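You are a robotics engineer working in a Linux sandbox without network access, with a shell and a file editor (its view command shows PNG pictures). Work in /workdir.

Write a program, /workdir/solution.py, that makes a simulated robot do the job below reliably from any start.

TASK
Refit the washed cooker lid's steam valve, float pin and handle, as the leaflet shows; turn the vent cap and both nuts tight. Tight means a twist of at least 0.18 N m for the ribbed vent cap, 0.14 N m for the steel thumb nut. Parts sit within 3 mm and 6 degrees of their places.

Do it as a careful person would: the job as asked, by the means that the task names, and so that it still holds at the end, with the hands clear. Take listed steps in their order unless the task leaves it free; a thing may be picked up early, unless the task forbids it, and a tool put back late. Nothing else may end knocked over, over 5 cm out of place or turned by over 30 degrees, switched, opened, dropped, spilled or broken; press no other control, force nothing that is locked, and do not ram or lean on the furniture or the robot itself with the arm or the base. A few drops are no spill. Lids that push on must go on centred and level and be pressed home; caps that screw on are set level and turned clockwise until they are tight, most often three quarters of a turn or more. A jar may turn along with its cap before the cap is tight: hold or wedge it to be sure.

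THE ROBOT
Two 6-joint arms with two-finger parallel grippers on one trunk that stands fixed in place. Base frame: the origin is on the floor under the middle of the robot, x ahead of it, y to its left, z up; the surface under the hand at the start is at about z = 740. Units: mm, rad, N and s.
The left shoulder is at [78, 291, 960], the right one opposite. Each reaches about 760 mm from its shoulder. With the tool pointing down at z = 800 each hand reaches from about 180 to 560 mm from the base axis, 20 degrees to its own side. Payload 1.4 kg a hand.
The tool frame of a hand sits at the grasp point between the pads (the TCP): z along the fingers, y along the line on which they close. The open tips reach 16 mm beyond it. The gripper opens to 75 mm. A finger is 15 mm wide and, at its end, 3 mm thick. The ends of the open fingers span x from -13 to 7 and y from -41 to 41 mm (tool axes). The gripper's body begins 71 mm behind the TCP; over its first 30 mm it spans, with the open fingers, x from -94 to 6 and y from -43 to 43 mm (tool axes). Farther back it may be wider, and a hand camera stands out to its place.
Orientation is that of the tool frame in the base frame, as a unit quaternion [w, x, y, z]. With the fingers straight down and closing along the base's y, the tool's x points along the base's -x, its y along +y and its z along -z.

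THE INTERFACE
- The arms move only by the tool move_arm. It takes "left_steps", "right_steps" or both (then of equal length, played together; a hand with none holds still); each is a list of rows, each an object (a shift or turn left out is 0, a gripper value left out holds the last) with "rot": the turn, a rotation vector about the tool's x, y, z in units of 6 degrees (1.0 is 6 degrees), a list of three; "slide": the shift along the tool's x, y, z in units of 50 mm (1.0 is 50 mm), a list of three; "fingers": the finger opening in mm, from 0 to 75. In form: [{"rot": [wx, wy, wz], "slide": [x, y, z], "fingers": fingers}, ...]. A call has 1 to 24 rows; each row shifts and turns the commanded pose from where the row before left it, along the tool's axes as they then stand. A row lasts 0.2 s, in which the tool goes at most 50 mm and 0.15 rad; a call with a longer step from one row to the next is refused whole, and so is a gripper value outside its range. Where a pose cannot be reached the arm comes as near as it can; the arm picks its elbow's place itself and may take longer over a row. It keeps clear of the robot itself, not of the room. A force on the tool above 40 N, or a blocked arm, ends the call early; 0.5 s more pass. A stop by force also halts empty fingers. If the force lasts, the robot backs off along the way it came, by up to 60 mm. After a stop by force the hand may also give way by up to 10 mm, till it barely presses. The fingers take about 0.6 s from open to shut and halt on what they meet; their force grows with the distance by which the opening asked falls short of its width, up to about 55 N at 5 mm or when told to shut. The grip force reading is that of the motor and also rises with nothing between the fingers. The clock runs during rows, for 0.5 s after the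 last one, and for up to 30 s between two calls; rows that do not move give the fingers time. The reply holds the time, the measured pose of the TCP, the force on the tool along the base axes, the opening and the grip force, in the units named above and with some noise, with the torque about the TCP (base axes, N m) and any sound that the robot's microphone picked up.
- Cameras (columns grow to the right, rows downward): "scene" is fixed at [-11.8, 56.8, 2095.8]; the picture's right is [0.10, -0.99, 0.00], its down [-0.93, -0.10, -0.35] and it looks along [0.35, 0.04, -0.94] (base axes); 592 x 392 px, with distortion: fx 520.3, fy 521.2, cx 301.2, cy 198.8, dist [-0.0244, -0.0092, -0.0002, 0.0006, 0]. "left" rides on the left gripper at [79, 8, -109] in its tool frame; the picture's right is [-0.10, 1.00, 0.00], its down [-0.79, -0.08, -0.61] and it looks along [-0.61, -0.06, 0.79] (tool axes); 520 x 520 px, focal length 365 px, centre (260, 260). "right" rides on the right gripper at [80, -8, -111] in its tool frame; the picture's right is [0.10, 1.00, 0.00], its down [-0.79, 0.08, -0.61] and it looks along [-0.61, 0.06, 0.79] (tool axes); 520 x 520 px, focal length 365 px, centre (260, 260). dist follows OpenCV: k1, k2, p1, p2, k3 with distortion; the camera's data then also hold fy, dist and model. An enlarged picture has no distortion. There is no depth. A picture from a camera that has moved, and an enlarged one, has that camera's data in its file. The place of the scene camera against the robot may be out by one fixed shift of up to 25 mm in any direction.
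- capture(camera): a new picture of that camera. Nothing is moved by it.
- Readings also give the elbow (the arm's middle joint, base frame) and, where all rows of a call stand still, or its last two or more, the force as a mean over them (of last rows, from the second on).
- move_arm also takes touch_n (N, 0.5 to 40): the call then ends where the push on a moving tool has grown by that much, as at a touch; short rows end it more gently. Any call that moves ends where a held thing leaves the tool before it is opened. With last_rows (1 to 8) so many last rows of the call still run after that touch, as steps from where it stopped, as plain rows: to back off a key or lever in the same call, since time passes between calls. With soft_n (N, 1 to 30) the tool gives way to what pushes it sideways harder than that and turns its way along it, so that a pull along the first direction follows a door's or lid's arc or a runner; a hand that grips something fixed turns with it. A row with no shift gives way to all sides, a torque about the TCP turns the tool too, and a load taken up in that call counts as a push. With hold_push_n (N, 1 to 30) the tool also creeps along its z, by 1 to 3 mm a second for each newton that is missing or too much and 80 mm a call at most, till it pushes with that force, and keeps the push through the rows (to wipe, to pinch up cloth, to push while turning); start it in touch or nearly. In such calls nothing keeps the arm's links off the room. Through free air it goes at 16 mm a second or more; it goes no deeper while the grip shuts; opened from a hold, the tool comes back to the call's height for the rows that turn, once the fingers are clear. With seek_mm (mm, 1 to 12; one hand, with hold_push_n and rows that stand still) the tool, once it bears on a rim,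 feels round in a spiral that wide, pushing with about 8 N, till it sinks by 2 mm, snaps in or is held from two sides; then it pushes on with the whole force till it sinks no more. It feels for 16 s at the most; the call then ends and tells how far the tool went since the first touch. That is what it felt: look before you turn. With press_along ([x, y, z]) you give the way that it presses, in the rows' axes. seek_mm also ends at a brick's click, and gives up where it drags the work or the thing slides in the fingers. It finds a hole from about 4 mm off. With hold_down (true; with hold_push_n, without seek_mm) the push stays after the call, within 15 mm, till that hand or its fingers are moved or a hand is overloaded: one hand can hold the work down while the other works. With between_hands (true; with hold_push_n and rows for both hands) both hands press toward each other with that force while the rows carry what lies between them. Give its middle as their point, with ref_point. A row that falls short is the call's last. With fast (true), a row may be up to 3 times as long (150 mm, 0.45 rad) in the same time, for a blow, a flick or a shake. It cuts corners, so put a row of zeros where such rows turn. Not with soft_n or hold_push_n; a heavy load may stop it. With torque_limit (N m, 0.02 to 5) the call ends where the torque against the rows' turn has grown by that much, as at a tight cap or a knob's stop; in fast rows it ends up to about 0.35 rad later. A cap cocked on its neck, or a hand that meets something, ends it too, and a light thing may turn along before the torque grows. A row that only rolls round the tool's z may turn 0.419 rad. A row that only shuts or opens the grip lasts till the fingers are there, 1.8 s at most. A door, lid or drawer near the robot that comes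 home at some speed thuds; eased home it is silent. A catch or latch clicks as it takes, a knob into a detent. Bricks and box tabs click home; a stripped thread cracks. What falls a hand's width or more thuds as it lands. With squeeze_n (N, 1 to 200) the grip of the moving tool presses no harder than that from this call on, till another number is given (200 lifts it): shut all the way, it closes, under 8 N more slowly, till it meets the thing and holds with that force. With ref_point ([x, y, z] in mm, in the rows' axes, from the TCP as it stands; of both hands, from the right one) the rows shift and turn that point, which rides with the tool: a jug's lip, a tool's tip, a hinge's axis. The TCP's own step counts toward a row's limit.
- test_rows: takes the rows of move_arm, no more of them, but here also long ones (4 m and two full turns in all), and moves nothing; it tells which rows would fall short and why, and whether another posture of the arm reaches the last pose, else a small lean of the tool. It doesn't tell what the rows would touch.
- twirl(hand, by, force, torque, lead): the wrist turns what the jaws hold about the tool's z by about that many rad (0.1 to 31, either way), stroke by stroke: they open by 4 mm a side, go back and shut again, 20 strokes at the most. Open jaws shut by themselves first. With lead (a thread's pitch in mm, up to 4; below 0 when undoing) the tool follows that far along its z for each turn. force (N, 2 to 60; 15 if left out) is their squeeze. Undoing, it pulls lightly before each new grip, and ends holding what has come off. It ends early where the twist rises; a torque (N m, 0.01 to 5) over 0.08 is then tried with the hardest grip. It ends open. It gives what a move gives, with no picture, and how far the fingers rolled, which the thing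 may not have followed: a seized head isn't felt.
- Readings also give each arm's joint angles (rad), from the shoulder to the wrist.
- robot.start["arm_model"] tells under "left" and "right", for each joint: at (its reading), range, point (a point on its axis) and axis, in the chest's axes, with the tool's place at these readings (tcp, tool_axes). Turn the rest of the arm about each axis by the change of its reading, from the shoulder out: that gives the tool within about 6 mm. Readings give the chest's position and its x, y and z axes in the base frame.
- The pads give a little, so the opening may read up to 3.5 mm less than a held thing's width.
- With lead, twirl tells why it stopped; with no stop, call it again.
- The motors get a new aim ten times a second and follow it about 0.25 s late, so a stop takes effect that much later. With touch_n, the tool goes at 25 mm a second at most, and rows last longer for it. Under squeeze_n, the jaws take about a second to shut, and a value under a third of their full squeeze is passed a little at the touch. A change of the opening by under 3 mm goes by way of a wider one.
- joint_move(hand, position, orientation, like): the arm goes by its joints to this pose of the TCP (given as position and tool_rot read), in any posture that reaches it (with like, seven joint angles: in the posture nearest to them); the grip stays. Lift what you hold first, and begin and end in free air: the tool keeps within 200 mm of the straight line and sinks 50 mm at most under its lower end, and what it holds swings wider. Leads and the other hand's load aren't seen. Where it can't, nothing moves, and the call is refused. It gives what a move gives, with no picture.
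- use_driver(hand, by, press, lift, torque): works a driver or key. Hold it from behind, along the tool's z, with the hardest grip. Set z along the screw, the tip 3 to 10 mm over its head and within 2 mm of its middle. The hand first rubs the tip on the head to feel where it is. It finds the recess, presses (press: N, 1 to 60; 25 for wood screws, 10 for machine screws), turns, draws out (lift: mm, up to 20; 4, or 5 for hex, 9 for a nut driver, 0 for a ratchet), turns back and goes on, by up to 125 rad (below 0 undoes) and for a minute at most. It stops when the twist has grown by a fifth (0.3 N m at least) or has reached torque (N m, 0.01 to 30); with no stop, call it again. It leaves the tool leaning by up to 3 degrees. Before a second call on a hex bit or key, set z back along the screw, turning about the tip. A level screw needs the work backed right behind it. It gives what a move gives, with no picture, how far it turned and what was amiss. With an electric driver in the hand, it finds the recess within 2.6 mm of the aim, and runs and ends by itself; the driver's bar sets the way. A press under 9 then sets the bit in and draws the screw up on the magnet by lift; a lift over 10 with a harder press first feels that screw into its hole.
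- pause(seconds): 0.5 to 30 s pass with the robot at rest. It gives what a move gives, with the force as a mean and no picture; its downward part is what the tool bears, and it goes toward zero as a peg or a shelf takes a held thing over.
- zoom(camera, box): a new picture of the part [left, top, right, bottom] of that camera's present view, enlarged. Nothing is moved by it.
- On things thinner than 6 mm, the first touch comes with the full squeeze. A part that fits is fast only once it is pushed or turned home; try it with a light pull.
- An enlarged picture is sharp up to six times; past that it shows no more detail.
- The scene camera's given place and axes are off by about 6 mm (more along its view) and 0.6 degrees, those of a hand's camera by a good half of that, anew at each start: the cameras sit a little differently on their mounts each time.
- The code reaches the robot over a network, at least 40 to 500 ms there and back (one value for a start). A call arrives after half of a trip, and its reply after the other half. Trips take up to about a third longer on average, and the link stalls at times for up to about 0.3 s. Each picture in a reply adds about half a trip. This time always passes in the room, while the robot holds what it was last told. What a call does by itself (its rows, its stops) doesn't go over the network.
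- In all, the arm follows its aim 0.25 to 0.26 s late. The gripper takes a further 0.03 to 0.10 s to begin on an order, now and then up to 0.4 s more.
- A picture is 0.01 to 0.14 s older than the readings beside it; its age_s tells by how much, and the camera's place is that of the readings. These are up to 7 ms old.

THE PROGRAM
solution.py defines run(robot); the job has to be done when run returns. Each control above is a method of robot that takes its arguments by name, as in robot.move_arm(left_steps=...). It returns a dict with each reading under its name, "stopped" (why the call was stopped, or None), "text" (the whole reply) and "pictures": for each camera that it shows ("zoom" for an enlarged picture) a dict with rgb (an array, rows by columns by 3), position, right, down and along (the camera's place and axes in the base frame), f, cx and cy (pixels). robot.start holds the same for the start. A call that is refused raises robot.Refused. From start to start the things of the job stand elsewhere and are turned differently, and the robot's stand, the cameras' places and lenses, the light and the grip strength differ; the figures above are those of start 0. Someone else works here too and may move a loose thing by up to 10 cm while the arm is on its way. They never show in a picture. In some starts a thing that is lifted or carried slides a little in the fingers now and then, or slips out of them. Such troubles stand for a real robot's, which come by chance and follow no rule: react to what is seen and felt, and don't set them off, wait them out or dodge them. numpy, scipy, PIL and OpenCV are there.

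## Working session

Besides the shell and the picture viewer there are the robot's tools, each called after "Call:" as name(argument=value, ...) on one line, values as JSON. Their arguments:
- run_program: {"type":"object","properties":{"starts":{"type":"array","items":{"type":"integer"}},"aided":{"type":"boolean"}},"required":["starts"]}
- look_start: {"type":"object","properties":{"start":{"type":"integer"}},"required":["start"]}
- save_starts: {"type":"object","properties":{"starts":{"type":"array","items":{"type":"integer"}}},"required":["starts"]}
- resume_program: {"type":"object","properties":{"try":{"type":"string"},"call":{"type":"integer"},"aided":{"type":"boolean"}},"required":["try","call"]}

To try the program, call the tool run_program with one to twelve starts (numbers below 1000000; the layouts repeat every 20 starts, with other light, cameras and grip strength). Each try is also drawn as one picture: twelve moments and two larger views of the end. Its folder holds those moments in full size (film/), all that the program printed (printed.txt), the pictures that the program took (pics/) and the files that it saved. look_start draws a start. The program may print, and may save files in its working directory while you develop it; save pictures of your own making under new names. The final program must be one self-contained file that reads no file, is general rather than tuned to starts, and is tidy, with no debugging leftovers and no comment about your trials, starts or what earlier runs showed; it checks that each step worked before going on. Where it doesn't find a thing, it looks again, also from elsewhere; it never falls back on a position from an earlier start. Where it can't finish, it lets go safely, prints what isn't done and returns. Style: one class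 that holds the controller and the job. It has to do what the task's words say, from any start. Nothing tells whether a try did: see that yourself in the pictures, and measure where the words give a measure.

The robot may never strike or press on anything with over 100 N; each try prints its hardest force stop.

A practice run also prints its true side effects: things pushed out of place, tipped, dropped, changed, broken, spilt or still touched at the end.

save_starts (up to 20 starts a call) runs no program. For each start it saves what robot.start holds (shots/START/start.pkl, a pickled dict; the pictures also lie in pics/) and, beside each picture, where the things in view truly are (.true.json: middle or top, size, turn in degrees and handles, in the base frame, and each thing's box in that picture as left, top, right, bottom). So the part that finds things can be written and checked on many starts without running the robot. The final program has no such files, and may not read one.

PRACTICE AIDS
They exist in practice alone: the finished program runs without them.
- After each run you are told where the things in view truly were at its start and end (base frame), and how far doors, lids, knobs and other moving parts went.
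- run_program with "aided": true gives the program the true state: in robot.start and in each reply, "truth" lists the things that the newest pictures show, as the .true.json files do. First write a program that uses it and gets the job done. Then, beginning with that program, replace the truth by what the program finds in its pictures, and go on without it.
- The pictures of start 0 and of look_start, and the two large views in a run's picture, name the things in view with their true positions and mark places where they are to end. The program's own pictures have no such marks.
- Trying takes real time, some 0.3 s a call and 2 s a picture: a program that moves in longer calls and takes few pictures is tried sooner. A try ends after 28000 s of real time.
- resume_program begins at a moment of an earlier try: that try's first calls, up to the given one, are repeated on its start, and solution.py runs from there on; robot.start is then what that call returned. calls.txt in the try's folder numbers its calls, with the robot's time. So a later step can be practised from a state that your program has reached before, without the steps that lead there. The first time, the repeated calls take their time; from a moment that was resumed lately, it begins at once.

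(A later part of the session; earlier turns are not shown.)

```bash
cd /workdir; cat src/17_parts.py src/20_arm.py
```

```text
PADS = np.array([(-2, 0, 0), (-1, 0, 4), (0, 0, 8), (1, 0, 11), (3, 0, 12.5), (-1, 0, 12.5), (4, 0, 14)])
STANDING = np.vstack([np.eye(4)[None], turns(Z, 0, 360, 45) @ spin(Y, 22 * DEG)])
TOPPLED = np.vstack([turns(Z, 0, 360, 22.5) @ spin(Y, np.pi / 2), spin(Y, np.pi)[None]])


def handle_figure():
    eye = [(3.95, 0, 0.5, 0), (11.92, 0, 1, 1), (11.92, 6.35, 1, 0), (3.95, 6.35, 2, 0)]
    blocks = [block((-39.8, -8.75, 28.1), (39.8, 8.75, 39.8), 3.9)]
    for end in (1, -1):
        blocks += [block((30.1 * end, -8.95, 0), (39.9 * end, 8.95, 36), 2.4),
                   block((31 * end, -8.95, 0), (66 * end, 8.95, 5.9), 1.2)]
    return figure([(x, 0, eye) for x in (72, -72)], blocks=blocks)


def gripper_points(opening, gap):
    """Points on the hand in the tool frame, each with the berth that it needs; the fingers are to shut by gap."""
    points = []
    for z in (16.2, 13, 10.4, 6, 1, -4, -10, -18, -26, -35, -48, -62):
        front, back, thick = (np.interp(z, FINGER[:, 0], column) for column in FINGER.T[1:])
        points += [(x, side * (opening / 2 + y), z, (16.2 - z) / 13) for x in np.linspace(front, back, 3)
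                   for y in (-gap, thick) for side in (1, -1)]
    points += [(x, y, z, 8) for x in (-94, -60, -26, 6) for y in (-45, -15, 15, 45) for z in (-71, -101)]
    points += [(85, 0, -117, 20), (50, 0, -124, 15), (-44, 0, -166, 55), (-44, 0, -230, 55)]
    return np.array(points)


def grasps(places, tilts, width, merit=0.0, pads=PADS):
    """Ways to hold a part at these frames, closing along their y: the tool's poses, widths and merits."""
    place, pad, tilt = grid(range(len(places)), range(len(pads)), np.multiply(tilts, DEG))
    poses = np.array(places)[place] @ spin(Y, np.pi - tilt) @ shift(*-pads[pad].T)
    merits = merit - (pads[pad, Z] / 14) ** 2 - np.minimum(np.abs(tilt - 18 * DEG), 0.7)
    return poses, np.full(len(poses), width), merits


def make_part(name, colour, shape, solids, ways, seat, mouth, **extras):
    """A part of the lid.

    Its likenesses are the turns that leave it alike, its attitudes the ways it may lie, its leans the
    slants from which it rights itself, its clarity the usual score of its fits.
    Heights over its seat: at top it is clear of the lid, at mouth it
    enters, and to rest the hand brings it. twist is the torque that makes it tight, after about so many turns.
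    """
    poses, widths, merits = (np.concatenate(column) for column in zip(*ways))
    part = Record(name=name, kind=name.split()[-1], colour=colour, shape=shape, solids=solids, points=hull_points(solids), grasps=poses,
                  widths=widths, merits=merits, seat=seat, top=mouth, mouth=mouth, rest=0.0, twist=0.0, round=True,
                  likenesses=turns(Z, -180, 180, 15), leans=np.eye(4)[None], slants=np.eye(4)[None], clarity=0.8, pose=None, tight=False)
    vars(part).update(extras)
    part.middle = (part.points.min(axis=0) + part.points.max(axis=0)) / 2
    part.radius = norm(part.points - part.middle, axis=1).max()
    part.span = 2.4 * part.radius + 18
    return part


def turned_part(name, colour, profile, solids, grip, seat, mouth, **extras):
    """A round part. It is held by its flanks at the height grip, or by its ends where it lies on its side."""
    radius, height = np.max(profile, axis=0)[:2]
    ways = [grasps([shift(0, 0, grip)], np.r_[-170:-60:10, -60:60:5, 60:181:10], 2 * radius),
            grasps(shift(0, 0, max(grip, height - 5) + np.array([2, 4, 6])), range(30, 65, 5), 2 * radius, -1.5, PADS[-1:]),
            grasps(shift(0, 0, height / 2) @ turns(X, -90, 180, 180), [0], height, -0.5)]
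    return make_part(name, colour, figure([(0, 0, profile)]), solids, ways, shift(*seat), mouth,
                     **{'attitudes': np.vstack([STANDING, TOPPLED]), 'leans': turns(Y, -18, 19, 18), **extras})


def handle_part():
    """The handle. It is held by its bar: across it, or from above and below where it lies on its side."""
    shape = handle_figure()
    solids = shape.blocks + [drum(x, 0, 12, 0, 6.2) for x in (-72, 72)]
    ways = [grasps([shift(x, 0, 34.5)], range(-45, 60, 5), 18, -abs(x) / 50) for x in (-18, 0, 18)]
    for cant, width, merit in ((15, 18.5, -0.75), (25, 18.5, -0.9), (35, 18.5, -1.1), (45, 18.5, -1.25), (60, 16, -2),
                               (120, 16, -2)):
        places = shift(0, 0, 34) @ spin(X, np.array([cant, -cant]) * DEG)
        ways.append(grasps(places, range(-30, 50, 10), width, merit, PADS[1:4]))
    ways.append(grasps(shift(0, 0, 34) @ turns(X, -90, 180, 180), range(-30, 50, 15), 12))
    attitudes = np.vstack([turns(Z, 0, 180, 6), turns(Z, 0, 360, 6) @ spin(X, 94 * DEG)])
    return make_part('handle', 'black', shape, solids, ways, shift(-40, 0, 0) @ spin(Z, np.pi / 2), 18, round=False,
                     likenesses=turns(Z, 0, 360, 180), attitudes=attitudes, leans=turns(X, -18, 19, 18))


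def part_list():
    """The parts in the leaflet's order."""
    upright = np.eye(4)[None]
    ring = turned_part('sealing ring', 'red',
                       [(21.8, 1, 0, 0), (22.8, 0, 0, 0), (27.5, 0, 1, 1), (27.5, 8, 1, 0), (22.8, 8, 0.7, 0),
                        (21.8, 7, 0.7, 0), (21.8, 1, 0.5, 0)],
                       [drum(0, 0, 27.5, 0, 8)], 5.5, (*NECK, 0), 16, attitudes=STANDING, leans=upright, slants=turns(Y, -5, 6, 5))
    body = turned_part('valve body', 'steel',
                       [(0, 0, 0, 0), (15.8, 0, 0.5, 0.5), (16.9, 1.2, 0.5, 1), (16.9, 28, 1, 0), (14.8, 28, 1, 0),
                        (14.8, 3, 0, 0), (8.55, 3, 0, 0.5), (8.55, 25.5, 1, 0), (6.3, 25.5, 0.5, 0), (4.4, 23.8, 0.7, 0),
                        (4.4, 3, 0, 0), (0, 3, 0, 0)],
                       [drum(0, 0, 17, 0, 28)], 23, (*NECK, 0), 16)
    ball = make_part('valve ball', 'steel', figure(ball=8.0), [drum(0, 0, 8, -8, 8)], [grasps(upright, [18], 16)],
                     shift(*NECK, 30), 10, rest=5.0, clarity=0.58, attitudes=upright,
                     likenesses=(turns(Z, -180, 180, 15)[:, None] @ turns(Y, -35, 35, 5)).reshape(-1, 4, 4))
    cap = turned_part('vent cap', 'black',
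                      [(0, 34, 0, 0), (22.5, 34, 0, 0), (22.5, 0, 1, 0), (25.8, 0, 1, 1), (25.8, 35, 0, 0),
                       (25.2, 37.6, 0.7, 1), (23.7, 39, 1, 0), (0, 39, 0, 0)],
                      [drum(0, 0, 26, 0, 39)], 26, (*NECK, 8), 8, top=30, rest=3.3, twist=0.18, turns=2)
    pin = turned_part('float pin', 'red',
                      [(0, 0, 0, 0), (3.3, 0, 0.5, 1), (4.4, 1.2, 0.5, 1), (4.4, 12.25, 0, 0), (7.9, 12.25, 1, 1),
                       (7.9, 21.7, 0.7, 1), (6.2, 23.2, 0.7, 0), (0, 23.2, 0, 0)],
                      [drum(0, 0, 4.5, 0, 12), drum(0, 0, 8, 12, 23)], 18, (*GUIDE, 0.8), 12.2, leans=upright)
    nuts = [turned_part(f'{which} nut', 'steel',
                        [(3.25, 0, 0.5, 0), (6.98, 0, 1, 1), (6.98, 5.1, 0, 0), (10.86, 5.1, 1, 1), (10.86, 15, 1, 0),
                         (3.25, 15, 2, 0)],
                        [drum(0, 0, 7, 0, 5.1), drum(0, 0, 10.8, 5.1, 15)], 10.5, (*place, 6.3), 11.7,
                        rest=7.0, twist=0.14, turns=6.5)
            for which, place in zip(('left', 'right'), STUDS)]
    return [ring, body, ball, cap, pin, handle_part(), *nuts]


class Setback(Exception):
    """A step did not go as planned."""


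class LidFitter:
    """The controller and the job."""

    def __init__(self, robot):
        self.robot = robot
        self.reply = robot.start
        self.random = np.random.default_rng(0)
        self.lid = self.lost_at = self.current = None
        self.parts, self.setbacks = part_list(), 0
        self.arms = [Record(name=name, side=side, base=shift(60, 300 * side, robot.start['chest position'][Z]),
                            errors=np.zeros(18), eye_error=np.eye(4), sightings=[], sag=np.zeros(6), held=None, hold=None,
                            joints=np.zeros(6), calibrated=False)
                     for name, side in SIDE.items()]
        self.worker = self.arms[0]
        self.take(robot.start)
        for arm in self.arms:
            picture = robot.start['pictures'][arm.name]
            arm.aim, arm.mount = arm.read, inv(arm.read) @ self.camera_pose(picture)
            arm.lens = Record(f=picture['f'], centre=np.array([picture['cx'], picture['cy']]), size=len(picture['rgb']))

    # Kinematics. The readings are off by the arm's errors; poses are true ones unless named otherwise.

    @staticmethod
    def forward(arm, joints):
        """The tool's pose at these joint angles, for an arm without errors."""
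        swing, shoulder, elbow, pitch, yaw, roll = np.moveaxis(joints, -1, 0)
        return (arm.base @ spin(Z, -arm.side * swing) @ shift(20, 0, 0) @ spin(Y, shoulder) @ shift(0, 0, UPPER_ARM)
                @ spin(Y, elbow - np.pi / 2) @ shift(*FOREARM) @ spin(Y, pitch) @ shift(WRIST_LINK, 0, 0)
                @ spin(Z, arm.side * (yaw - np.pi / 2)) @ spin(X, -arm.side * roll) @ spin(Y, np.pi / 2)
                @ shift(*WRIST_TO_TCP))

    @staticmethod
    def inverse(arm, pose, least_bend=0.0):
        """The joint angles for this pose of the tool, or as near to it as the elbow's least bend allows."""
        wrist = inv(arm.base) @ pose @ inv(shift(*WRIST_TO_TCP)) @ spin(Y, -np.pi / 2)
        swing = np.arctan2(wrist[..., Y, 3], wrist[..., X, 3])
        wrist = spin(Z, -swing) @ wrist
        slope = np.arctan2(-wrist[..., Z, X], wrist[..., X, X])
        yaw = np.arcsin(np.clip(wrist[..., Y, X], -1, 1))
        roll = np.arctan2(-wrist[..., Y, Z], wrist[..., Y, Y])
        out = wrist[..., X, 3] - 20 - WRIST_LINK * np.cos(slope)
        up = wrist[..., Z, 3] + WRIST_LINK * np.sin(slope)
        fore = norm(FOREARM)
        stretch = (out ** 2 + up ** 2 - UPPER_ARM ** 2 - fore ** 2) / (2 * UPPER_ARM * fore)
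        bend = np.arccos(np.clip(stretch, -1, np.cos(least_bend)))
        shoulder = np.arctan2(out, up) - np.arctan2(fore * np.sin(bend), UPPER_ARM + fore * np.cos(bend))
        elbow = bend + STRAIGHT
        return np.stack([-arm.side * swing, shoulder, elbow, slope - shoulder - elbow + np.pi / 2,
                         np.pi / 2 + arm.side * yaw, -arm.side * roll], axis=-1)

    def true_pose(self, arm, joints, errors=None):
        """Where the tool truly is when the joints read like this."""
        errors = arm.errors if errors is None else errors
        return (nudge(arm.base, errors[12:]) @ inv(arm.base) @ self.forward(arm, joints + errors[:6])
                @ nudge(np.eye(4), errors[6:12]))

    def joints_for(self, arm, pose, least_bend=0.0):
        """What the joints read when the tool truly is at this pose."""
        ideal = arm.base @ inv(nudge(arm.base, arm.errors[12:])) @ pose @ inv(nudge(np.eye(4), arm.errors[6:12]))
        return self.inverse(arm, ideal, least_bend) - arm.errors[:6]

    def tool(self, arm):
        return self.true_pose(arm, arm.joints)

    def drift(self, arm):
        """How far the places that this arm measures lie from the robot's own."""
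        return (self.true_pose(arm, AHEAD) - self.forward(arm, AHEAD))[:3, 3]

    def within_reach(self, arm, poses):
        """The joint readings for these poses, drawn in till the elbow keeps its least bend, as read and in truth."""
        drift = self.drift(arm)
        nearest = self.forward(arm, self.inverse(arm, shift(*-drift) @ poses, LEAST_BEND))
        return self.joints_for(arm, shift(*drift) @ nearest, LEAST_BEND)

    def leeway(self, arm, poses):
        """How far the joints stay from their stops, the elbow from being straight, the hand from the other arm."""
        joints = np.array([self.joints_for(arm, poses), self.inverse(arm, shift(*-self.drift(arm)) @ poses)])
        room = np.minimum(joints - JOINT_LOW, JOINT_HIGH - joints).min(axis=0)
        room[..., 2] -= 0.25
        return np.minimum(room.min(axis=-1) - 0.06, (arm.side * poses[..., Y, 3] + 260) / 400)

    @staticmethod
    def pointing(heading, tilt):
        """The tool with its fingers level, pointing down and by tilt toward the heading."""
        return spin(Z, heading) @ spin(Y, np.pi - tilt)

    @staticmethod
    def backed(tools, way):
        """The tool drawn back by that way, as nearly straight up as the plane of its fingers allows."""
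        up = (0, 0, 1) - tools[..., Z, Y, None] * tools[..., :3, Y] - 0.2 * tools[..., :3, Z]
        return shift(*np.moveaxis(way * unit(up), -1, 0)) @ tools

    @staticmethod
    def bearing(arm, point):
        return np.arctan2(point[..., Y] - arm.base[Y, 3], point[..., X] - arm.base[X, 3])

    # Motion.

    def take(self, reply):
        self.reply = reply
        for arm in self.arms:
            w, x, y, z = reply[f'{arm.name}_tool_rot']
            arm.read = frame(Rotation.from_quat([x, y, z, w]).as_matrix(), reply[f'{arm.name}_position'])
            motors = self.inverse(arm, arm.read)
            arm.joints = np.clip(arm.joints, motors - GEAR_PLAY, motors + GEAR_PLAY)
            arm.opening = reply[f'{arm.name}_opening']

    def send(self, arm, aims, fingers=None, rest=2, **options):
        """Leads the commanded pose through these aims, a row each. Returns why it stopped, if it did."""
        aims = list(aims) or [arm.aim]
        aims += aims[-1:] * rest
        for first in range(0, len(aims), 24):
            path = np.array([arm.aim, *aims[first:first + 24]])
            rows = [{'rot': (step[:3] / (6 * DEG)).tolist(), 'slide': (step[3:] / 50).tolist()}
                    for step in offset(np.eye(4), inv(path[:-1]) @ path[1:])]
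            if fingers is not None and first == 0:
                rows[0]['fingers'] = float(np.clip(fingers, 0, OPEN))
            self.take(self.robot.move_arm(**{f'{arm.name}_steps': rows}, **options))
            arm.aim = arm.read if self.reply['stopped'] else path[-1]
            if self.reply['stopped']:
                return self.reply['stopped']
        return None

    def reaim(self, arm):
        """Gives the commanded pose outright, since rows are steps whose small errors add up."""
        orientation = np.roll(Rotation.from_matrix(arm.aim[:3, :3]).as_quat(), 1)
        with suppress(self.robot.Refused):
            self.take(self.robot.joint_move(hand=arm.name, position=arm.aim[:3, 3].tolist(), orientation=orientation.tolist(),
                                            like=list(self.reply[f'{arm.name}_joint angles'])))

    def grip(self, arm, opening, **options):
        return self.send(arm, [], opening, **options)

    @staticmethod
    def lengths(steps):
        """How long these steps are; a row takes one of up to 50."""
        return np.maximum(norm(steps[:, 3:], axis=1), 335 * norm(steps[:, :3], axis=1))

    def paced(self, poses, pace):
        """Picks the ends of rows from a finely drawn path, slower at both its ends."""
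        way = np.r_[0, np.cumsum(self.lengths(offset(poses[:-1], poses[1:])))]
        rows = int(np.ceil(way[-1] / pace)) + 2
        strides = np.minimum(np.minimum(np.arange(rows), np.arange(rows)[::-1]) + 1, 2)
        return poses[np.minimum(np.searchsorted(way, np.cumsum(strides) / strides.sum() * way[-1]), len(way) - 1)]

    def travel(self, arm, goal, fingers=None):
        """Takes the hand through free air to a pose, in an arch no higher than the things below call for."""
        start, end = self.inverse(arm, arm.aim), self.within_reach(arm, goal)
        share = np.linspace(0, 1, 601)[:, None]
        across = np.clip(1.3 * share - 0.15, 0, 1)
        arch = np.minimum(1, 4 * np.minimum(share, 1 - share)) * [0, -1, 0, 1, 0, 0]
        opening = max(arm.opening, fingers or 0)
        for height in (0, 0.04, 0.08, 0.12, 0.17, 0.23, 0.3, 0.4):
            path = np.clip(start + across * (end - start) + height * arch, JOINT_LOW, JOINT_HIGH)
            room = self.clearance(self.true_pose(arm, path[::10]), opening, arm.held, arm.hold)
            if room.min() > min(12, room[0] - 1, room[-1] - 1):
                break
        stopped = self.send(arm, self.paced(self.forward(arm, path), 28 if arm.held else 42), fingers, rest=3)
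        if stopped:
            raise Setback(f'the {arm.name} arm was stopped on its way: {stopped}')
        self.settle(arm)

    def settle(self, arm):
        self.reaim(arm)
        for _ in range(5):
            before = arm.read
            self.take(self.robot.pause(seconds=0.5))
            if norm(offset(before, arm.read)[3:]) < 0.6:
                return

    def follow(self, arm, poses, fingers=None, rest=1, **options):
        """Leads the tool through these poses, each joint by as much more as friction holds it back.

        A nearly straight elbow moves slowly, since its friction then reads as a large force.
        """
        joints = self.within_reach(arm, np.array(poses))
        steps = np.diff(joints, axis=0, prepend=arm.joints[None])
        lead = FRICTION_LAG * np.clip(steps / 0.002, -1, 1)
        aims = np.vstack([self.inverse(arm, arm.aim), joints + arm.sag + lead])
        ends = self.forward(arm, aims)
        bends = np.maximum(np.minimum(aims[:-1, 2], aims[1:, 2]) - STRAIGHT, LEAST_BEND)
        counts = np.maximum(self.lengths(offset(ends[:-1], ends[1:])) / 45, np.abs(np.diff(aims[:, 2])) / (0.15 * bends))
        counts = counts.astype(int) + 2
        rows = [self.forward(arm, np.linspace(one, other, count)[1:]) for one, other, count in zip(aims, aims[1:], counts)]
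        stopped = self.send(arm, np.vstack(rows), fingers, rest, **options)
        if stopped and 'torque grew' not in stopped:
            raise Setback(f'the {arm.name} hand was stopped: {stopped}')
        return stopped

    def glide(self, arm, goal, pace=7.0, **options):
        """Takes the tool straight to the goal."""
        start = self.tool(arm)
        step = offset(start, goal)
        rows = int(max(norm(step[3:]), 200 * norm(step[:3])) / pace) + 1
        return self.follow(arm, [nudge(start, step * (k + 1) / rows) for k in range(rows)], **options)

    def steer(self, arm, goal, across, up, tries=4):
        """Brings the tool through free air to within these distances of the goal, learning how the joints sag."""
        self.reaim(arm)
        for attempt in range(1, tries + 3):
            self.glide(arm, goal)
            miss = offset(self.tool(arm), goal)
            lack = self.joints_for(arm, goal) - arm.joints
            self.log('   steer', miss / self.spread(1, 1), 'sag', arm.sag * 1e3)
            if norm(miss[3:]) < 6:
                arm.sag = np.clip(arm.sag + 0.4 * np.clip(lack, -0.008, 0.008), -0.025, 0.025)
            if norm(miss[3:5]) < across and abs(miss[5]) < up or attempt >= tries and norm(miss[3:]) < 2 + 1.5 * up:
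                return
        if norm(miss[3:]) > 3 + 2 * up:
            arm.sag = np.zeros(6)
            raise Setback(f'the {arm.name} hand falls short of its goal')

    def call_on(self, arm):
        """Clears the way for this arm by parking the other."""
        for other in self.arms:
            if other is not arm:
                self.park(other)
        self.worker = arm

    def park(self, arm):
        if np.abs(arm.joints - PARKED).max() > 0.1:
            self.travel(arm, self.true_pose(arm, PARKED))
```

```bash
cd /workdir; cat src/30_see.py src/40_room.py
```

```text
    # Pictures, and fitting figures to their edges.

    @staticmethod
    def camera_pose(picture):
        return frame(np.array([picture['right'], picture['down'], picture['along']]).T, picture['position'])

    def shoot(self, arm, point, span):
        if point is None:
            return self.robot.capture(camera=arm.name)['pictures'][arm.name]
        lens, spot = arm.lens, apply(inv(self.tool(arm) @ arm.eye_error @ arm.mount), point)[0]
        half = float(np.clip(lens.f * span / 2 / max(spot[Z], 1), lens.size / 12, lens.size / 2))
        u, v = np.clip(lens.centre + lens.f * spot[:2] / max(spot[Z], 1), half, lens.size - half).tolist()
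        return self.robot.zoom(camera=arm.name, box=[u - half, v - half, u + half, v + half])['pictures']['zoom']

    def look(self, arm, point=None, span=0.0):
        """A picture from the hand at rest: its whole view, or span mm round a point, enlarged."""
        for _ in range(4):
            picture, tool = self.shoot(arm, point, span), self.tool(arm)
            if norm((arm.read @ arm.mount)[:3, 3] - picture['position']) < 2.2:
                break
            self.log('  moving', (arm.read @ arm.mount)[:3, 3] - picture['position'])
            self.take(self.robot.pause(seconds=0.7))
        view = Record(rgb=picture['rgb'], f=picture['f'], centre=np.array([picture['cx'], picture['cy']]) - 0.5,
                      pose=tool @ arm.eye_error @ arm.mount, tool=tool, joints=arm.joints, opening=arm.opening, maps={})
        view.mask = self.gripper_mask(view)
        return view

    @staticmethod
    def pixels(view, points):
        seen = apply(inv(view.pose), points)
        return view.centre + view.f * seen[:, :2] / np.maximum(seen[:, 2:], 1)

    def gripper_mask(self, view):
        """The part of the picture that the gripper covers."""
        hulls = [[(x, y, z) for x in (-96, 8) for y in (-62, 62) for z in (-66, -100)]]
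        for side in (1, -1):
            rings = [[(x, side * (view.opening / 2 + y), z) for x in (front, back) for y in (-0.7, thick)]
                     for z, front, back, thick in FINGER]
            hulls += [lower + upper for lower, upper in zip(rings, rings[1:])]
        return self.silhouette(view, [apply(view.tool, hull) for hull in hulls])

    def silhouette(self, view, hulls, brush=7):
        """The pixels that these hulls of points cover, painted with a brush that wide."""
        mask = np.zeros(view.rgb.shape[:2], np.uint8)
        for hull in hulls:
            cv2.fillConvexPoly(mask, cv2.convexHull(np.clip(self.pixels(view, hull), -2e4, 2e4).astype(np.int32)), 1)
        return cv2.dilate(mask, np.ones((brush, brush), np.uint8)) > 0

    @staticmethod
    def hidden(shape, points, eye):
        """Which points the figure hides from the eye; all in the figure's frame."""
        rays, covered = unit(eye - points) + 1e-12, np.zeros(len(points), bool)

        def passage(low, high):
            a, b = (low - points) / rays, (high - points) / rays
            return np.maximum(np.minimum(a, b).max(axis=1), 0), np.maximum(a, b).min(axis=1)

        for box in shape.blocks:
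            core = box.half - 0.3 * box.bevel - 0.2
            enter, leave = passage(box.pose[:3, 3] - core, box.pose[:3, 3] + core)
            covered |= leave > enter
        if shape.ball:
            nearest = -(points * rays).sum(axis=1)
            covered |= (nearest > 0) & (norm(points + nearest[:, None] * rays, axis=1) < shape.ball - 0.2)
        for lathe in shape.lathes:
            radius, top = lathe.profile[:, :2].max(axis=0)
            enter, leave = passage(lathe.origin + (-radius, -radius, lathe.floor), lathe.origin + (radius, radius, top))
            i = np.flatnonzero((leave > enter) & ~covered)
            way = enter[i, None] + (leave - enter)[i, None] * np.linspace(0, 1, 40)
            probes = points[i, None] + way[..., None] * rays[i, None] - lathe.origin
            row = np.clip((probes[..., Z] - lathe.floor) * 10 + 0.5, 0, lathe.section.shape[0] - 1)
            column = np.minimum(np.hypot(probes[..., X], probes[..., Y]) * 10 + 0.5, lathe.section.shape[1] - 1)
            covered[i] = lathe.section[row.astype(int), column.astype(int)].any(axis=1)
        return covered

    @staticmethod
    def contours(shape, eye):
        """The figure's weighted edge lines, with its silhouette as the eye sees it."""
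        lines = list(shape.lines)
        if shape.ball:
            ray, ratio = unit(eye), shape.ball / norm(eye)
            across = unit(np.cross(ray, (0.3, 0.1, 1)))
            circle = arc(0, 0, shape.ball * ratio, shape.ball * np.sqrt(1 - ratio ** 2))
            lines.append((circle @ np.array([across, np.cross(ray, across), ray]), 1))
        for box in shape.blocks:
            middles = box.pose[:3, 3] + BOX_EDGES * (box.half - box.bevel)
            runs = 1 - np.abs(BOX_EDGES)
            normals = unit(np.cross(runs, eye - middles))
            normals *= np.sign((normals * BOX_EDGES).sum(axis=1, keepdims=True))
            ends = middles + box.bevel * normals + np.multiply.outer((-1, 1), runs * (box.half - box.bevel))
            lines += zip(ends.swapaxes(0, 1), (normals * BOX_EDGES >= 0).all(axis=1))
        for lathe in shape.lathes:
            x, y, z = eye - lathe.origin
            for (r0, z0, _, weight), (r1, z1, _, _) in zip(lathe.profile, lathe.profile[1:]):
                if weight:
                    cosine = (r0 + (r1 - r0) / (z1 - z0) * (z - z0)) / max(np.hypot(x, y), 1e-6)
                    for a in np.arctan2(y, x) + np.arccos(np.clip(cosine, -1, 1)) * np.array([1, -1]):
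                        flank = [(r * np.cos(a), r * np.sin(a), height) for r, height in ((r0, z0), (r1, z1))]
                        lines.append((lathe.origin + flank, weight * (abs(cosine) < 1)))
        return lines

    def edge_marks(self, view, shape, pose, gap=5, screens=()):
        """Visible edge points about gap pixels apart: their places, pixels, normals and weights.

        Points that fall together in the picture share their weight.
        """
        eye = apply(inv(pose), view.pose[:3, 3])[0]
        stride = gap * norm(eye) / view.f
        marks = []
        for line, weight in self.contours(shape, eye):
            if not weight:
                continue
            pieces = np.diff(line, axis=0)
            way = np.r_[0, np.cumsum(norm(pieces, axis=1))]
            count = max(1, round(way[-1] / stride))
            at = (np.arange(count) + 0.5) * way[-1] / count
            i = np.searchsorted(way, at) - 1
            along = unit(pieces[i])
            marks.append(np.column_stack([line[i] + along * (at - way[i])[:, None], along, np.full(count, weight)]))
        marks = np.vstack(marks)
        places = apply(pose, marks[:, :3])
        spots = self.pixels(view, places)
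        i = np.flatnonzero(((spots > 3) & (spots < len(view.rgb) - 4)).all(axis=1))
        if view.mask is not None:
            i = i[~view.mask[spots[i, 1].astype(int), spots[i, 0].astype(int)]]
        for screen, at in ((shape, pose), *screens):
            i = i[~self.hidden(screen, apply(inv(at), places[i]), apply(inv(at), view.pose[:3, 3])[0])]
        runs = self.pixels(view, places[i] + 0.1 * stride * marks[i, 3:6] @ pose[:3, :3].T) - spots[i]
        crowding = np.exp(-3.5 * cdist(spots[i], spots[i], 'sqeuclidean') / gap ** 2).sum(axis=1)
        return places[i], spots[i], unit(runs)[:, ::-1] * (1, -1), marks[i, 6] / crowding

    @staticmethod
    def gradients(view, scale):
        """The picture's colour gradients and edge directions, shrunk by scale."""
        if scale not in view.maps:
            size = len(view.rgb) // scale
            image = np.log(view.rgb[:size * scale, :size * scale].astype(np.float32) + 25)
            image = cv2.GaussianBlur(cv2.resize(image, (size, size), interpolation=cv2.INTER_AREA), (0, 0), 1)
            dx, dy = cv2.Scharr(image, -1, 1, 0, scale=1 / 32), cv2.Scharr(image, -1, 0, 1, scale=1 / 32)
            xx, yy, xy = (dx * dx).mean(axis=2), (dy * dy).mean(axis=2), (dx * dy).mean(axis=2)
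            noise = max(0.012 ** 2, 9 * float(np.median(xx + yy)))
            directions = np.dstack([xx - yy, 2 * xy]) / (xx + yy + noise)[..., None]
            view.maps[scale] = Record(dx=dx, dy=dy, noise=noise, directions=directions)
        return view.maps[scale]

    def scan(self, view, shape, pose, reach, scale, screens=()):
        """Slides the outline over the picture by up to reach pixels. Returns the best matches with their poses."""
        places, spots, normals, weights = self.edge_marks(view, shape, pose, 3 * scale, screens)
        if len(weights) < 6:
            return [(-1.0, pose)]
        n = int(np.ceil(reach / scale))
        directions = np.pad(self.gradients(view, scale).directions, ((n + 1, n + 1), (n + 1, n + 1), (0, 0)))
        votes = np.column_stack([normals[:, 0] ** 2 - normals[:, 1] ** 2, 2 * normals[:, 0] * normals[:, 1]])
        votes = (votes * weights[:, None] / (weights.sum() + 3)).astype(np.float32)
        away = np.linspace(-1, 1, 2 * n + 1, dtype=np.float32) ** 2
        match = -0.05 * (away + away[:, None])
        for (x, y), vote in zip(np.round((spots + 0.5) / scale + 0.5).astype(int), votes):
            match += directions[y:y + 2 * n + 1, x:x + 2 * n + 1] @ vote
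        peaks = np.argwhere(match == cv2.dilate(match, np.ones((5, 5), np.uint8)))
        stride = scale * apply(inv(view.pose), places)[:, Z].mean() / view.f
        return [(match[y, x], shift(*view.pose[:3, :2] @ (x - n, y - n) * stride) @ pose)
                for y, x in peaks[np.argsort(-match[tuple(peaks.T)])[:5 if shape.ball else 1]]]

    def nearest_edges(self, view, spots, normals, reach):
        """For each mark, the pixels along its normal to the likeliest edge, and how clear that edge is."""
        scale = max(1, int(reach / 6))
        maps = self.gradients(view, scale)
        way = np.arange(-reach - scale, reach + scale + 0.01, 0.5 * scale)
        dx = dy = 0
        for aside in (-1.2 * scale, 0, 1.2 * scale):
            probes = (spots + aside * normals[:, ::-1] * (1, -1))[:, None] + way[:, None] * normals[:, None]
            probes = ((probes + 0.5) / scale - 0.5).astype(np.float32)
            dx = dx + cv2.remap(maps.dx, probes, None, cv2.INTER_LINEAR, borderMode=cv2.BORDER_REPLICATE) / 3
            dy = dy + cv2.remap(maps.dy, probes, None, cv2.INTER_LINEAR, borderMode=cv2.BORDER_REPLICATE) / 3
        across = ((dx * normals[:, None, :1] + dy * normals[:, None, 1:]) ** 2).mean(axis=2)
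        along = (dx * dx + dy * dy).mean(axis=2) - across
        strength = np.sqrt(across)
        before, here, after = strength[:, :-2], strength[:, 1:-1], strength[:, 2:]
        at = way[1:-1] + 0.25 * scale * (before - after) / np.minimum(before - 2 * here + after, -1e-9)
        clear = (np.maximum(across - 3 * along, 0) / (across + maps.noise / 2))[:, 1:-1]
        clear *= (here > before) & (here >= after)
        rank = clear * (1 + here / (here.max(axis=1, keepdims=True) + 1e-9)) * np.exp(-0.5 * (at / (0.6 * reach)) ** 2)
        best = np.arange(len(spots)), rank.argmax(axis=1)
        return np.clip(at[best], -2 * reach, 2 * reach), clear[best]

    def refine(self, sights, pose, guess, spread, screens=(), reaches=(12, 8, 5, 3, 2, 2)):
        """Draws a pose onto the edges in (view, figure) pairs, held by a guess with that spread.

        The fit's score is the share of the outline that lies on edges; its evidence also grows with the outline.
        """
        prior = np.diag(1 / np.square(spread))
        for reach in reaches:
            rows = []
            for view, shape in sights:
                places, spots, normals, weights = self.edge_marks(view, shape, pose, 5, screens)
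                if len(weights) > 2:
                    seen = apply(inv(view.pose), places)
                    pull = np.column_stack([normals, -(normals * seen[:, :2]).sum(axis=1) / seen[:, Z]])
                    pull = pull * view.f / seen[:, 2:] @ view.pose[:3, :3].T
                    rows.append(np.column_stack([np.cross(places - pose[:3, 3], pull), pull, weights,
                                                 *self.nearest_edges(view, spots, normals, reach)]))
            if not rows:
                return Record(pose=pose, score=0.0, marks=0.0, evidence=-np.inf, certainty=prior)
            rows = np.vstack(rows)
            slopes, (weights, misses, clear) = rows[:, :6], rows[:, 6:].T
            astray, step = offset(guess, pose), np.zeros(6)
            for width in (0.8, 0.5, 0.35, 0.35):
                trust = weights * clear / (1 + ((misses - slopes @ step) / (width * reach)) ** 2) ** 2 / reach ** 2
                certainty = (slopes * trust[:, None]).T @ slopes + prior
                step = np.linalg.solve(certainty, slopes.T @ (trust * misses) - prior @ astray)
            pose = nudge(pose, step)
        hits = weights * clear * np.exp(-0.5 * ((misses - slopes @ step) / 1.2) ** 2)
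        return Record(pose=pose, score=hits.sum() / (weights.sum() + 3), marks=weights.sum(),
                      evidence=(hits - 0.35 * weights).sum(), certainty=certainty)

    def locate(self, view, shape, guesses, spread, tries=1, screens=(), reach=None, keep=2):
        """The best fit of a figure near any of the guessed poses, each also tried turned at random."""
        found = []
        for guess in guesses:
            ray = guess[:3, 3] - view.pose[:3, 3]
            pixels = (reach or 2.5 * max(spread[3:])) * view.f * norm(ray) / (ray @ view.pose[:3, Z]) ** 2
            scale = int(np.clip(pixels / 25, 2, 5))
            for k in range(tries):
                step = self.random.normal(size=6) * spread * (k > 0)
                step[3:] = unit(ray) * (unit(ray) @ step[3:])
                found += [(*match, guess) for match in self.scan(view, shape, nudge(guess, step), min(pixels, 260), scale, screens)]
        found.sort(key=lambda match: -match[0])
        fits = [self.refine([(view, shape)], pose, guess, spread, screens) for _, pose, guess in found[:20 if shape.ball else keep]]
        return max(fits, key=lambda fit: fit.evidence)

    def polish(self, view, part, fit, screens=()):
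        """A middling fit may have caught the wrong edges, so it is tried again from poses round about."""
        if not 0.42 < fit.score / part.clarity < 0.8:
            return fit
        again = self.locate(view, part.shape, [fit.pose], self.spread(5, 9), 20, screens, reach=6, keep=6)
        return again if again.score > fit.score + 0.08 else fit

    @staticmethod
    def spread(degrees, mm):
        return np.r_[np.broadcast_to(degrees, 3) * DEG, np.broadcast_to(mm, 3)]

    # The room, as solids to keep clear of.

    def grounds(self):
        """What things lie on: the table, the board, and the lid with its mat and cleats. Each comes with its pose."""
        table, board = TABLE_Z - PLATE_Z, BOARD_Z - PLATE_Z
        work = [block((*BOARD[0], table), (*BOARD[1], board)), block((*-MAT, table), (*MAT, board + 4)),
                block((-98, -34, table), (98, 34, -6)), block((-34, -123, table), (34, 123, -6)),
                block((*-PLATE, table), (*PLATE, 0))]
        return ([(np.eye(4), block((-500, -2000, 0), (2000, 2000, TABLE_Z)))]
                + [(self.lid, solid) for solid in work if self.lid is not None])

    def things(self, leave_out=None):
        """What stands up from the ground: the robot's trunk, the leaflet, the lid's fittings, the parts."""
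        leaflet = block((0, -150, 0), (20, 410, 350))
        leaflet.pose = shift(200, 0, TABLE_Z - PLATE_Z) @ spin(Y, 37 * DEG) @ leaflet.pose
        work = [leaflet, drum(*NECK, 21.5, 0, 16), drum(*GUIDE, 9.5, 0, 13)] + [drum(*place, 3, 0, 18) for place in STUDS]
        work += [drum(x, y, 12, BOARD_Z - PLATE_Z, BOARD_Z - PLATE_Z + height) for x, y, height in HOLDERS]
        return ([(np.eye(4), block((-500, -420, 0), (150, 420, 905)))]
                + [(self.lid, solid) for solid in work if self.lid is not None]
                + [(part.pose, solid) for part in self.parts for solid in part.solids
                   if part.pose is not None and part is not leave_out])

    def missing(self):
        return [part for part in self.parts if part.pose is None and all(arm.held is not part for arm in self.arms)]

    @staticmethod
    def distances(points, solids):
        """From each point to the nearest of the solids; below 0 inside one."""
        flat = np.ascontiguousarray(points.reshape(-1, 3).T, np.float32)
        nearest, low, high = np.full(flat.shape[1], 105, np.float32), flat.min(axis=1), flat.max(axis=1)
        for pose, solid in solids:
            pose, half = (pose @ solid.pose).astype(np.float32), solid.half.astype(np.float32)
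            if norm(np.clip(pose[:3, 3], low, high) - pose[:3, 3]) < norm(half) + 50:
                local = np.abs(pose[:3, :3].T @ (flat - pose[:3, 3:]))
                beyond = (np.array([norm(local[:2], axis=0), local[Z]]) if solid.round else local) - half[:, None]
                nearest = np.minimum(nearest, norm(np.maximum(beyond, 0), axis=0) + np.minimum(beyond.max(axis=0), 0))
        return nearest.reshape(points.shape[:-1])

    def clearance(self, poses, opening, part=None, hold=None, gap=0.0):
        """The room round the hand at each pose. The part is no obstacle; with a hold, it rides along."""
        points = gripper_points(opening, gap)
        if hold is not None:
            points = np.vstack([points, np.pad(apply(hold, part.points[::3]), ((0, 0), (0, 1)))])
        solids = self.grounds() + self.things(part)
        if self.missing():
            solids.append((np.eye(4), block((-500, -2000, 0), (2000, 2000, BOARD_Z + 45))))
        return np.concatenate([(self.distances(apply(poses[k:k + 150], points[:, :3]), solids) - points[:, 3]).min(axis=1)
                               for k in range(0, len(poses), 150)])

    def ground_under(self, points):
        """The height of the table, board or lid at these places."""
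        local = apply(inv(self.lid), points)[:, :2]
        on_board = ((local > BOARD[0]) & (local < BOARD[1])).all(axis=1)
        return np.select([(np.abs(local) < PLATE).all(axis=1), (np.abs(local) < MAT).all(axis=1), on_board],
                         [PLATE_Z, BOARD_Z + 4, BOARD_Z], TABLE_Z)

    @staticmethod
    def resting(part, attitudes, x, y, ground):
        """The part in these attitudes, with its middle over (x, y) and its lowest point on the ground."""
        middle, lowest = apply(attitudes, part.middle)[..., 0, :], apply(attitudes, part.points)[..., Z].min(axis=-1)
        return shift(x - middle[..., X], y - middle[..., Y], ground - lowest) @ attitudes

    def vantages(self, arm, point, distance, headings, tilts, cants=0.0):
        """Poses from which the camera sees the point at that distance, beyond the fingertips."""
        spot = apply(arm.eye_error @ arm.mount, np.multiply.outer(distance, unit(np.array([0, -0.33, 1])))).squeeze()
        return (shift(*point.T) @ self.pointing(self.bearing(arm, point) + headings, tilts) @ spin(X, cants)
                @ shift(*-spot.T))

    # Calibration.

    def find_lid(self, arm):
        """Looks over the table for the lid, which from then on gives the measure for all places."""
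        for x, y, tilt in ((530, 0, 15), (620, 0, 25), (440, 0, 10), (530, 200, 15), (530, -200, 15), (530, 0, 30)):
            self.travel(arm, self.vantages(arm, np.array([x, y, PLATE_Z]), 370, 0.0, tilt * DEG), OPEN)
            view = self.look(arm)
            fit = self.locate(view, LID, [shift(x, y, PLATE_Z)], self.spread((5, 5, 6), 45), 70, reach=250, keep=4)
            fit = self.refine([(view, LID)], fit.pose, fit.pose, self.spread(8, 100))
            if fit.score > 0.55 and fit.marks > 80:
                errors = self.fit_errors(arm, [self.sighting(view, fit)], lid_known=False)
                seen = self.true_pose(arm, view.joints, errors) @ inv(view.tool) @ fit.pose
                self.lid = shift(seen[X, 3], seen[Y, 3], PLATE_Z)
                arm.sightings.append(self.sighting(view, fit))
                arm.errors = self.fit_errors(arm, arm.sightings)
                return
        raise Setback('the lid is not to be seen')

    def sighting(self, view, fit):
        """What a fit of the lid tells about the arm, weighted by the fit's and the arm's scatter."""
        lever = np.eye(6)
        lever[3:, :3] = np.cross(fit.pose[:3, 3] - view.tool[:3, 3], np.eye(3))
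        scatter = inv(fit.certainty) + lever @ np.diag(self.spread(0.12, 0.5) ** 2) @ lever.T
        return Record(joints=view.joints, lid=inv(view.pose) @ fit.pose, weight=inv(np.linalg.cholesky(scatter)))

    def misfit(self, arm, sightings, errors, lid_known=True):
        joints, lids, weights = (np.array([getattr(s, key) for s in sightings]) for key in ('joints', 'lid', 'weight'))
        seen = self.true_pose(arm, joints, errors) @ arm.eye_error @ arm.mount @ lids
        lid = self.lid if lid_known else shift(seen[0, X, 3], seen[0, Y, 3], PLATE_Z)
        return np.einsum('nij,nj->ni', weights, offset(lid, seen))

    def fit_errors(self, arm, sightings, lid_known=True):
        def misses(scaled):
            miss = self.misfit(arm, sightings, scaled * ARM_SPREAD, lid_known).ravel()
            return np.r_[miss / (1 + (miss / 4) ** 2) ** 0.25, scaled]
        return least_squares(misses, arm.errors / ARM_SPREAD).x * ARM_SPREAD

    def calibrate(self, arm):
        """Learns the arm's errors from views of the lid, and the camera's seat from views of the fingers."""
        self.call_on(arm)
        if self.lid is None:
            self.find_lid(arm)
        views = []
        for attempt in range(18):
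            known = len(arm.sightings)
            self.travel(arm, self.fresh_vantage(arm, [view.joints for view in views]), (OPEN, OPEN, 24)[attempt % 3])
            views.append(self.look(arm))
            spread, tries = [(self.spread(4, 30), 70), (self.spread(2, 12), 30), (self.spread(1, 6), 10)][
                (known > 0) + (known > 2)]
            fit = self.locate(views[-1], LID, [self.lid], spread, tries, keep=3)
            fit = self.refine([(views[-1], LID)], fit.pose, fit.pose, self.spread(8, 100), reaches=(5, 3, 2, 2))
            if fit.score > 0.55 and fit.marks > 80:
                arm.sightings.append(self.sighting(views[-1], fit))
                arm.errors = self.fit_errors(arm, arm.sightings)
            agreeing = norm(self.misfit(arm, arm.sightings, arm.errors), axis=1) < 5 if arm.sightings else []
            if sum(agreeing) >= 8:
                arm.sightings = [sighting for sighting, good in zip(arm.sightings, agreeing) if good]
                self.fit_fingers(arm, views)
                arm.errors = self.fit_errors(arm, arm.sightings)
                return
        raise Setback(f'the {arm.name} arm could not be calibrated')

    def fresh_vantage(self, arm, earlier):
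        """A view of the lid in a posture unlike the earlier ones; nearer and bolder once the arm is known."""
        bold = min(1.0, (len(arm.sightings) + 0.5) / 3)
        headings, tilts, cants = self.random.uniform((-70, -25, -20), (70, 22, 20), (200, 3)).T * bold * DEG
        poses = self.vantages(arm, self.lid[:3, 3], 350 - 70 * bold, headings, tilts + 18 * DEG, cants)
        fitness = np.minimum(self.leeway(arm, poses) - 0.1, (self.clearance(poses, OPEN) - 30) / 100)
        joints = self.joints_for(arm, poses) * (1, 1, 1, 1, 1.5, 0.6)
        novelty = norm(joints[:, None] - np.array(earlier) * (1, 1, 1, 1, 1.5, 0.6), axis=2).min(axis=1) if earlier else 0
        return poses[np.argmax(novelty + 20 * np.minimum(fitness, 0))]

    def fit_fingers(self, arm, views):
        views = views + [self.look(arm, apply(self.tool(arm), (0, 0, 0)), arm.opening + 30)]
        sights = [(Record(**{**vars(view), 'pose': arm.mount, 'mask': None}), finger_figure(view.opening))
                  for view in views]
        spread = self.spread(0.5, 3)
        starts = [self.locate(view, shape, [np.eye(4)], spread, 6) for view, shape in sights[:4]]
        fit = self.refine(sights, max(starts, key=lambda start: start.score).pose, np.eye(4), spread,
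                          reaches=(8, 5, 3, 2, 2))
        if fit.score < 0.35:
            raise Setback(f'the {arm.name} fingers are not to be made out')
        arm.eye_error = inv(fit.pose)

    def centre_on_robot(self):
        """Shifts all places so that they agree with the robot's own as well as can be."""
        away = np.mean([self.drift(arm)[:2] for arm in self.arms], axis=0)
        self.lid = shift(*-away, 0) @ self.lid
        for arm in self.arms:
            arm.errors[15:17] -= away
```

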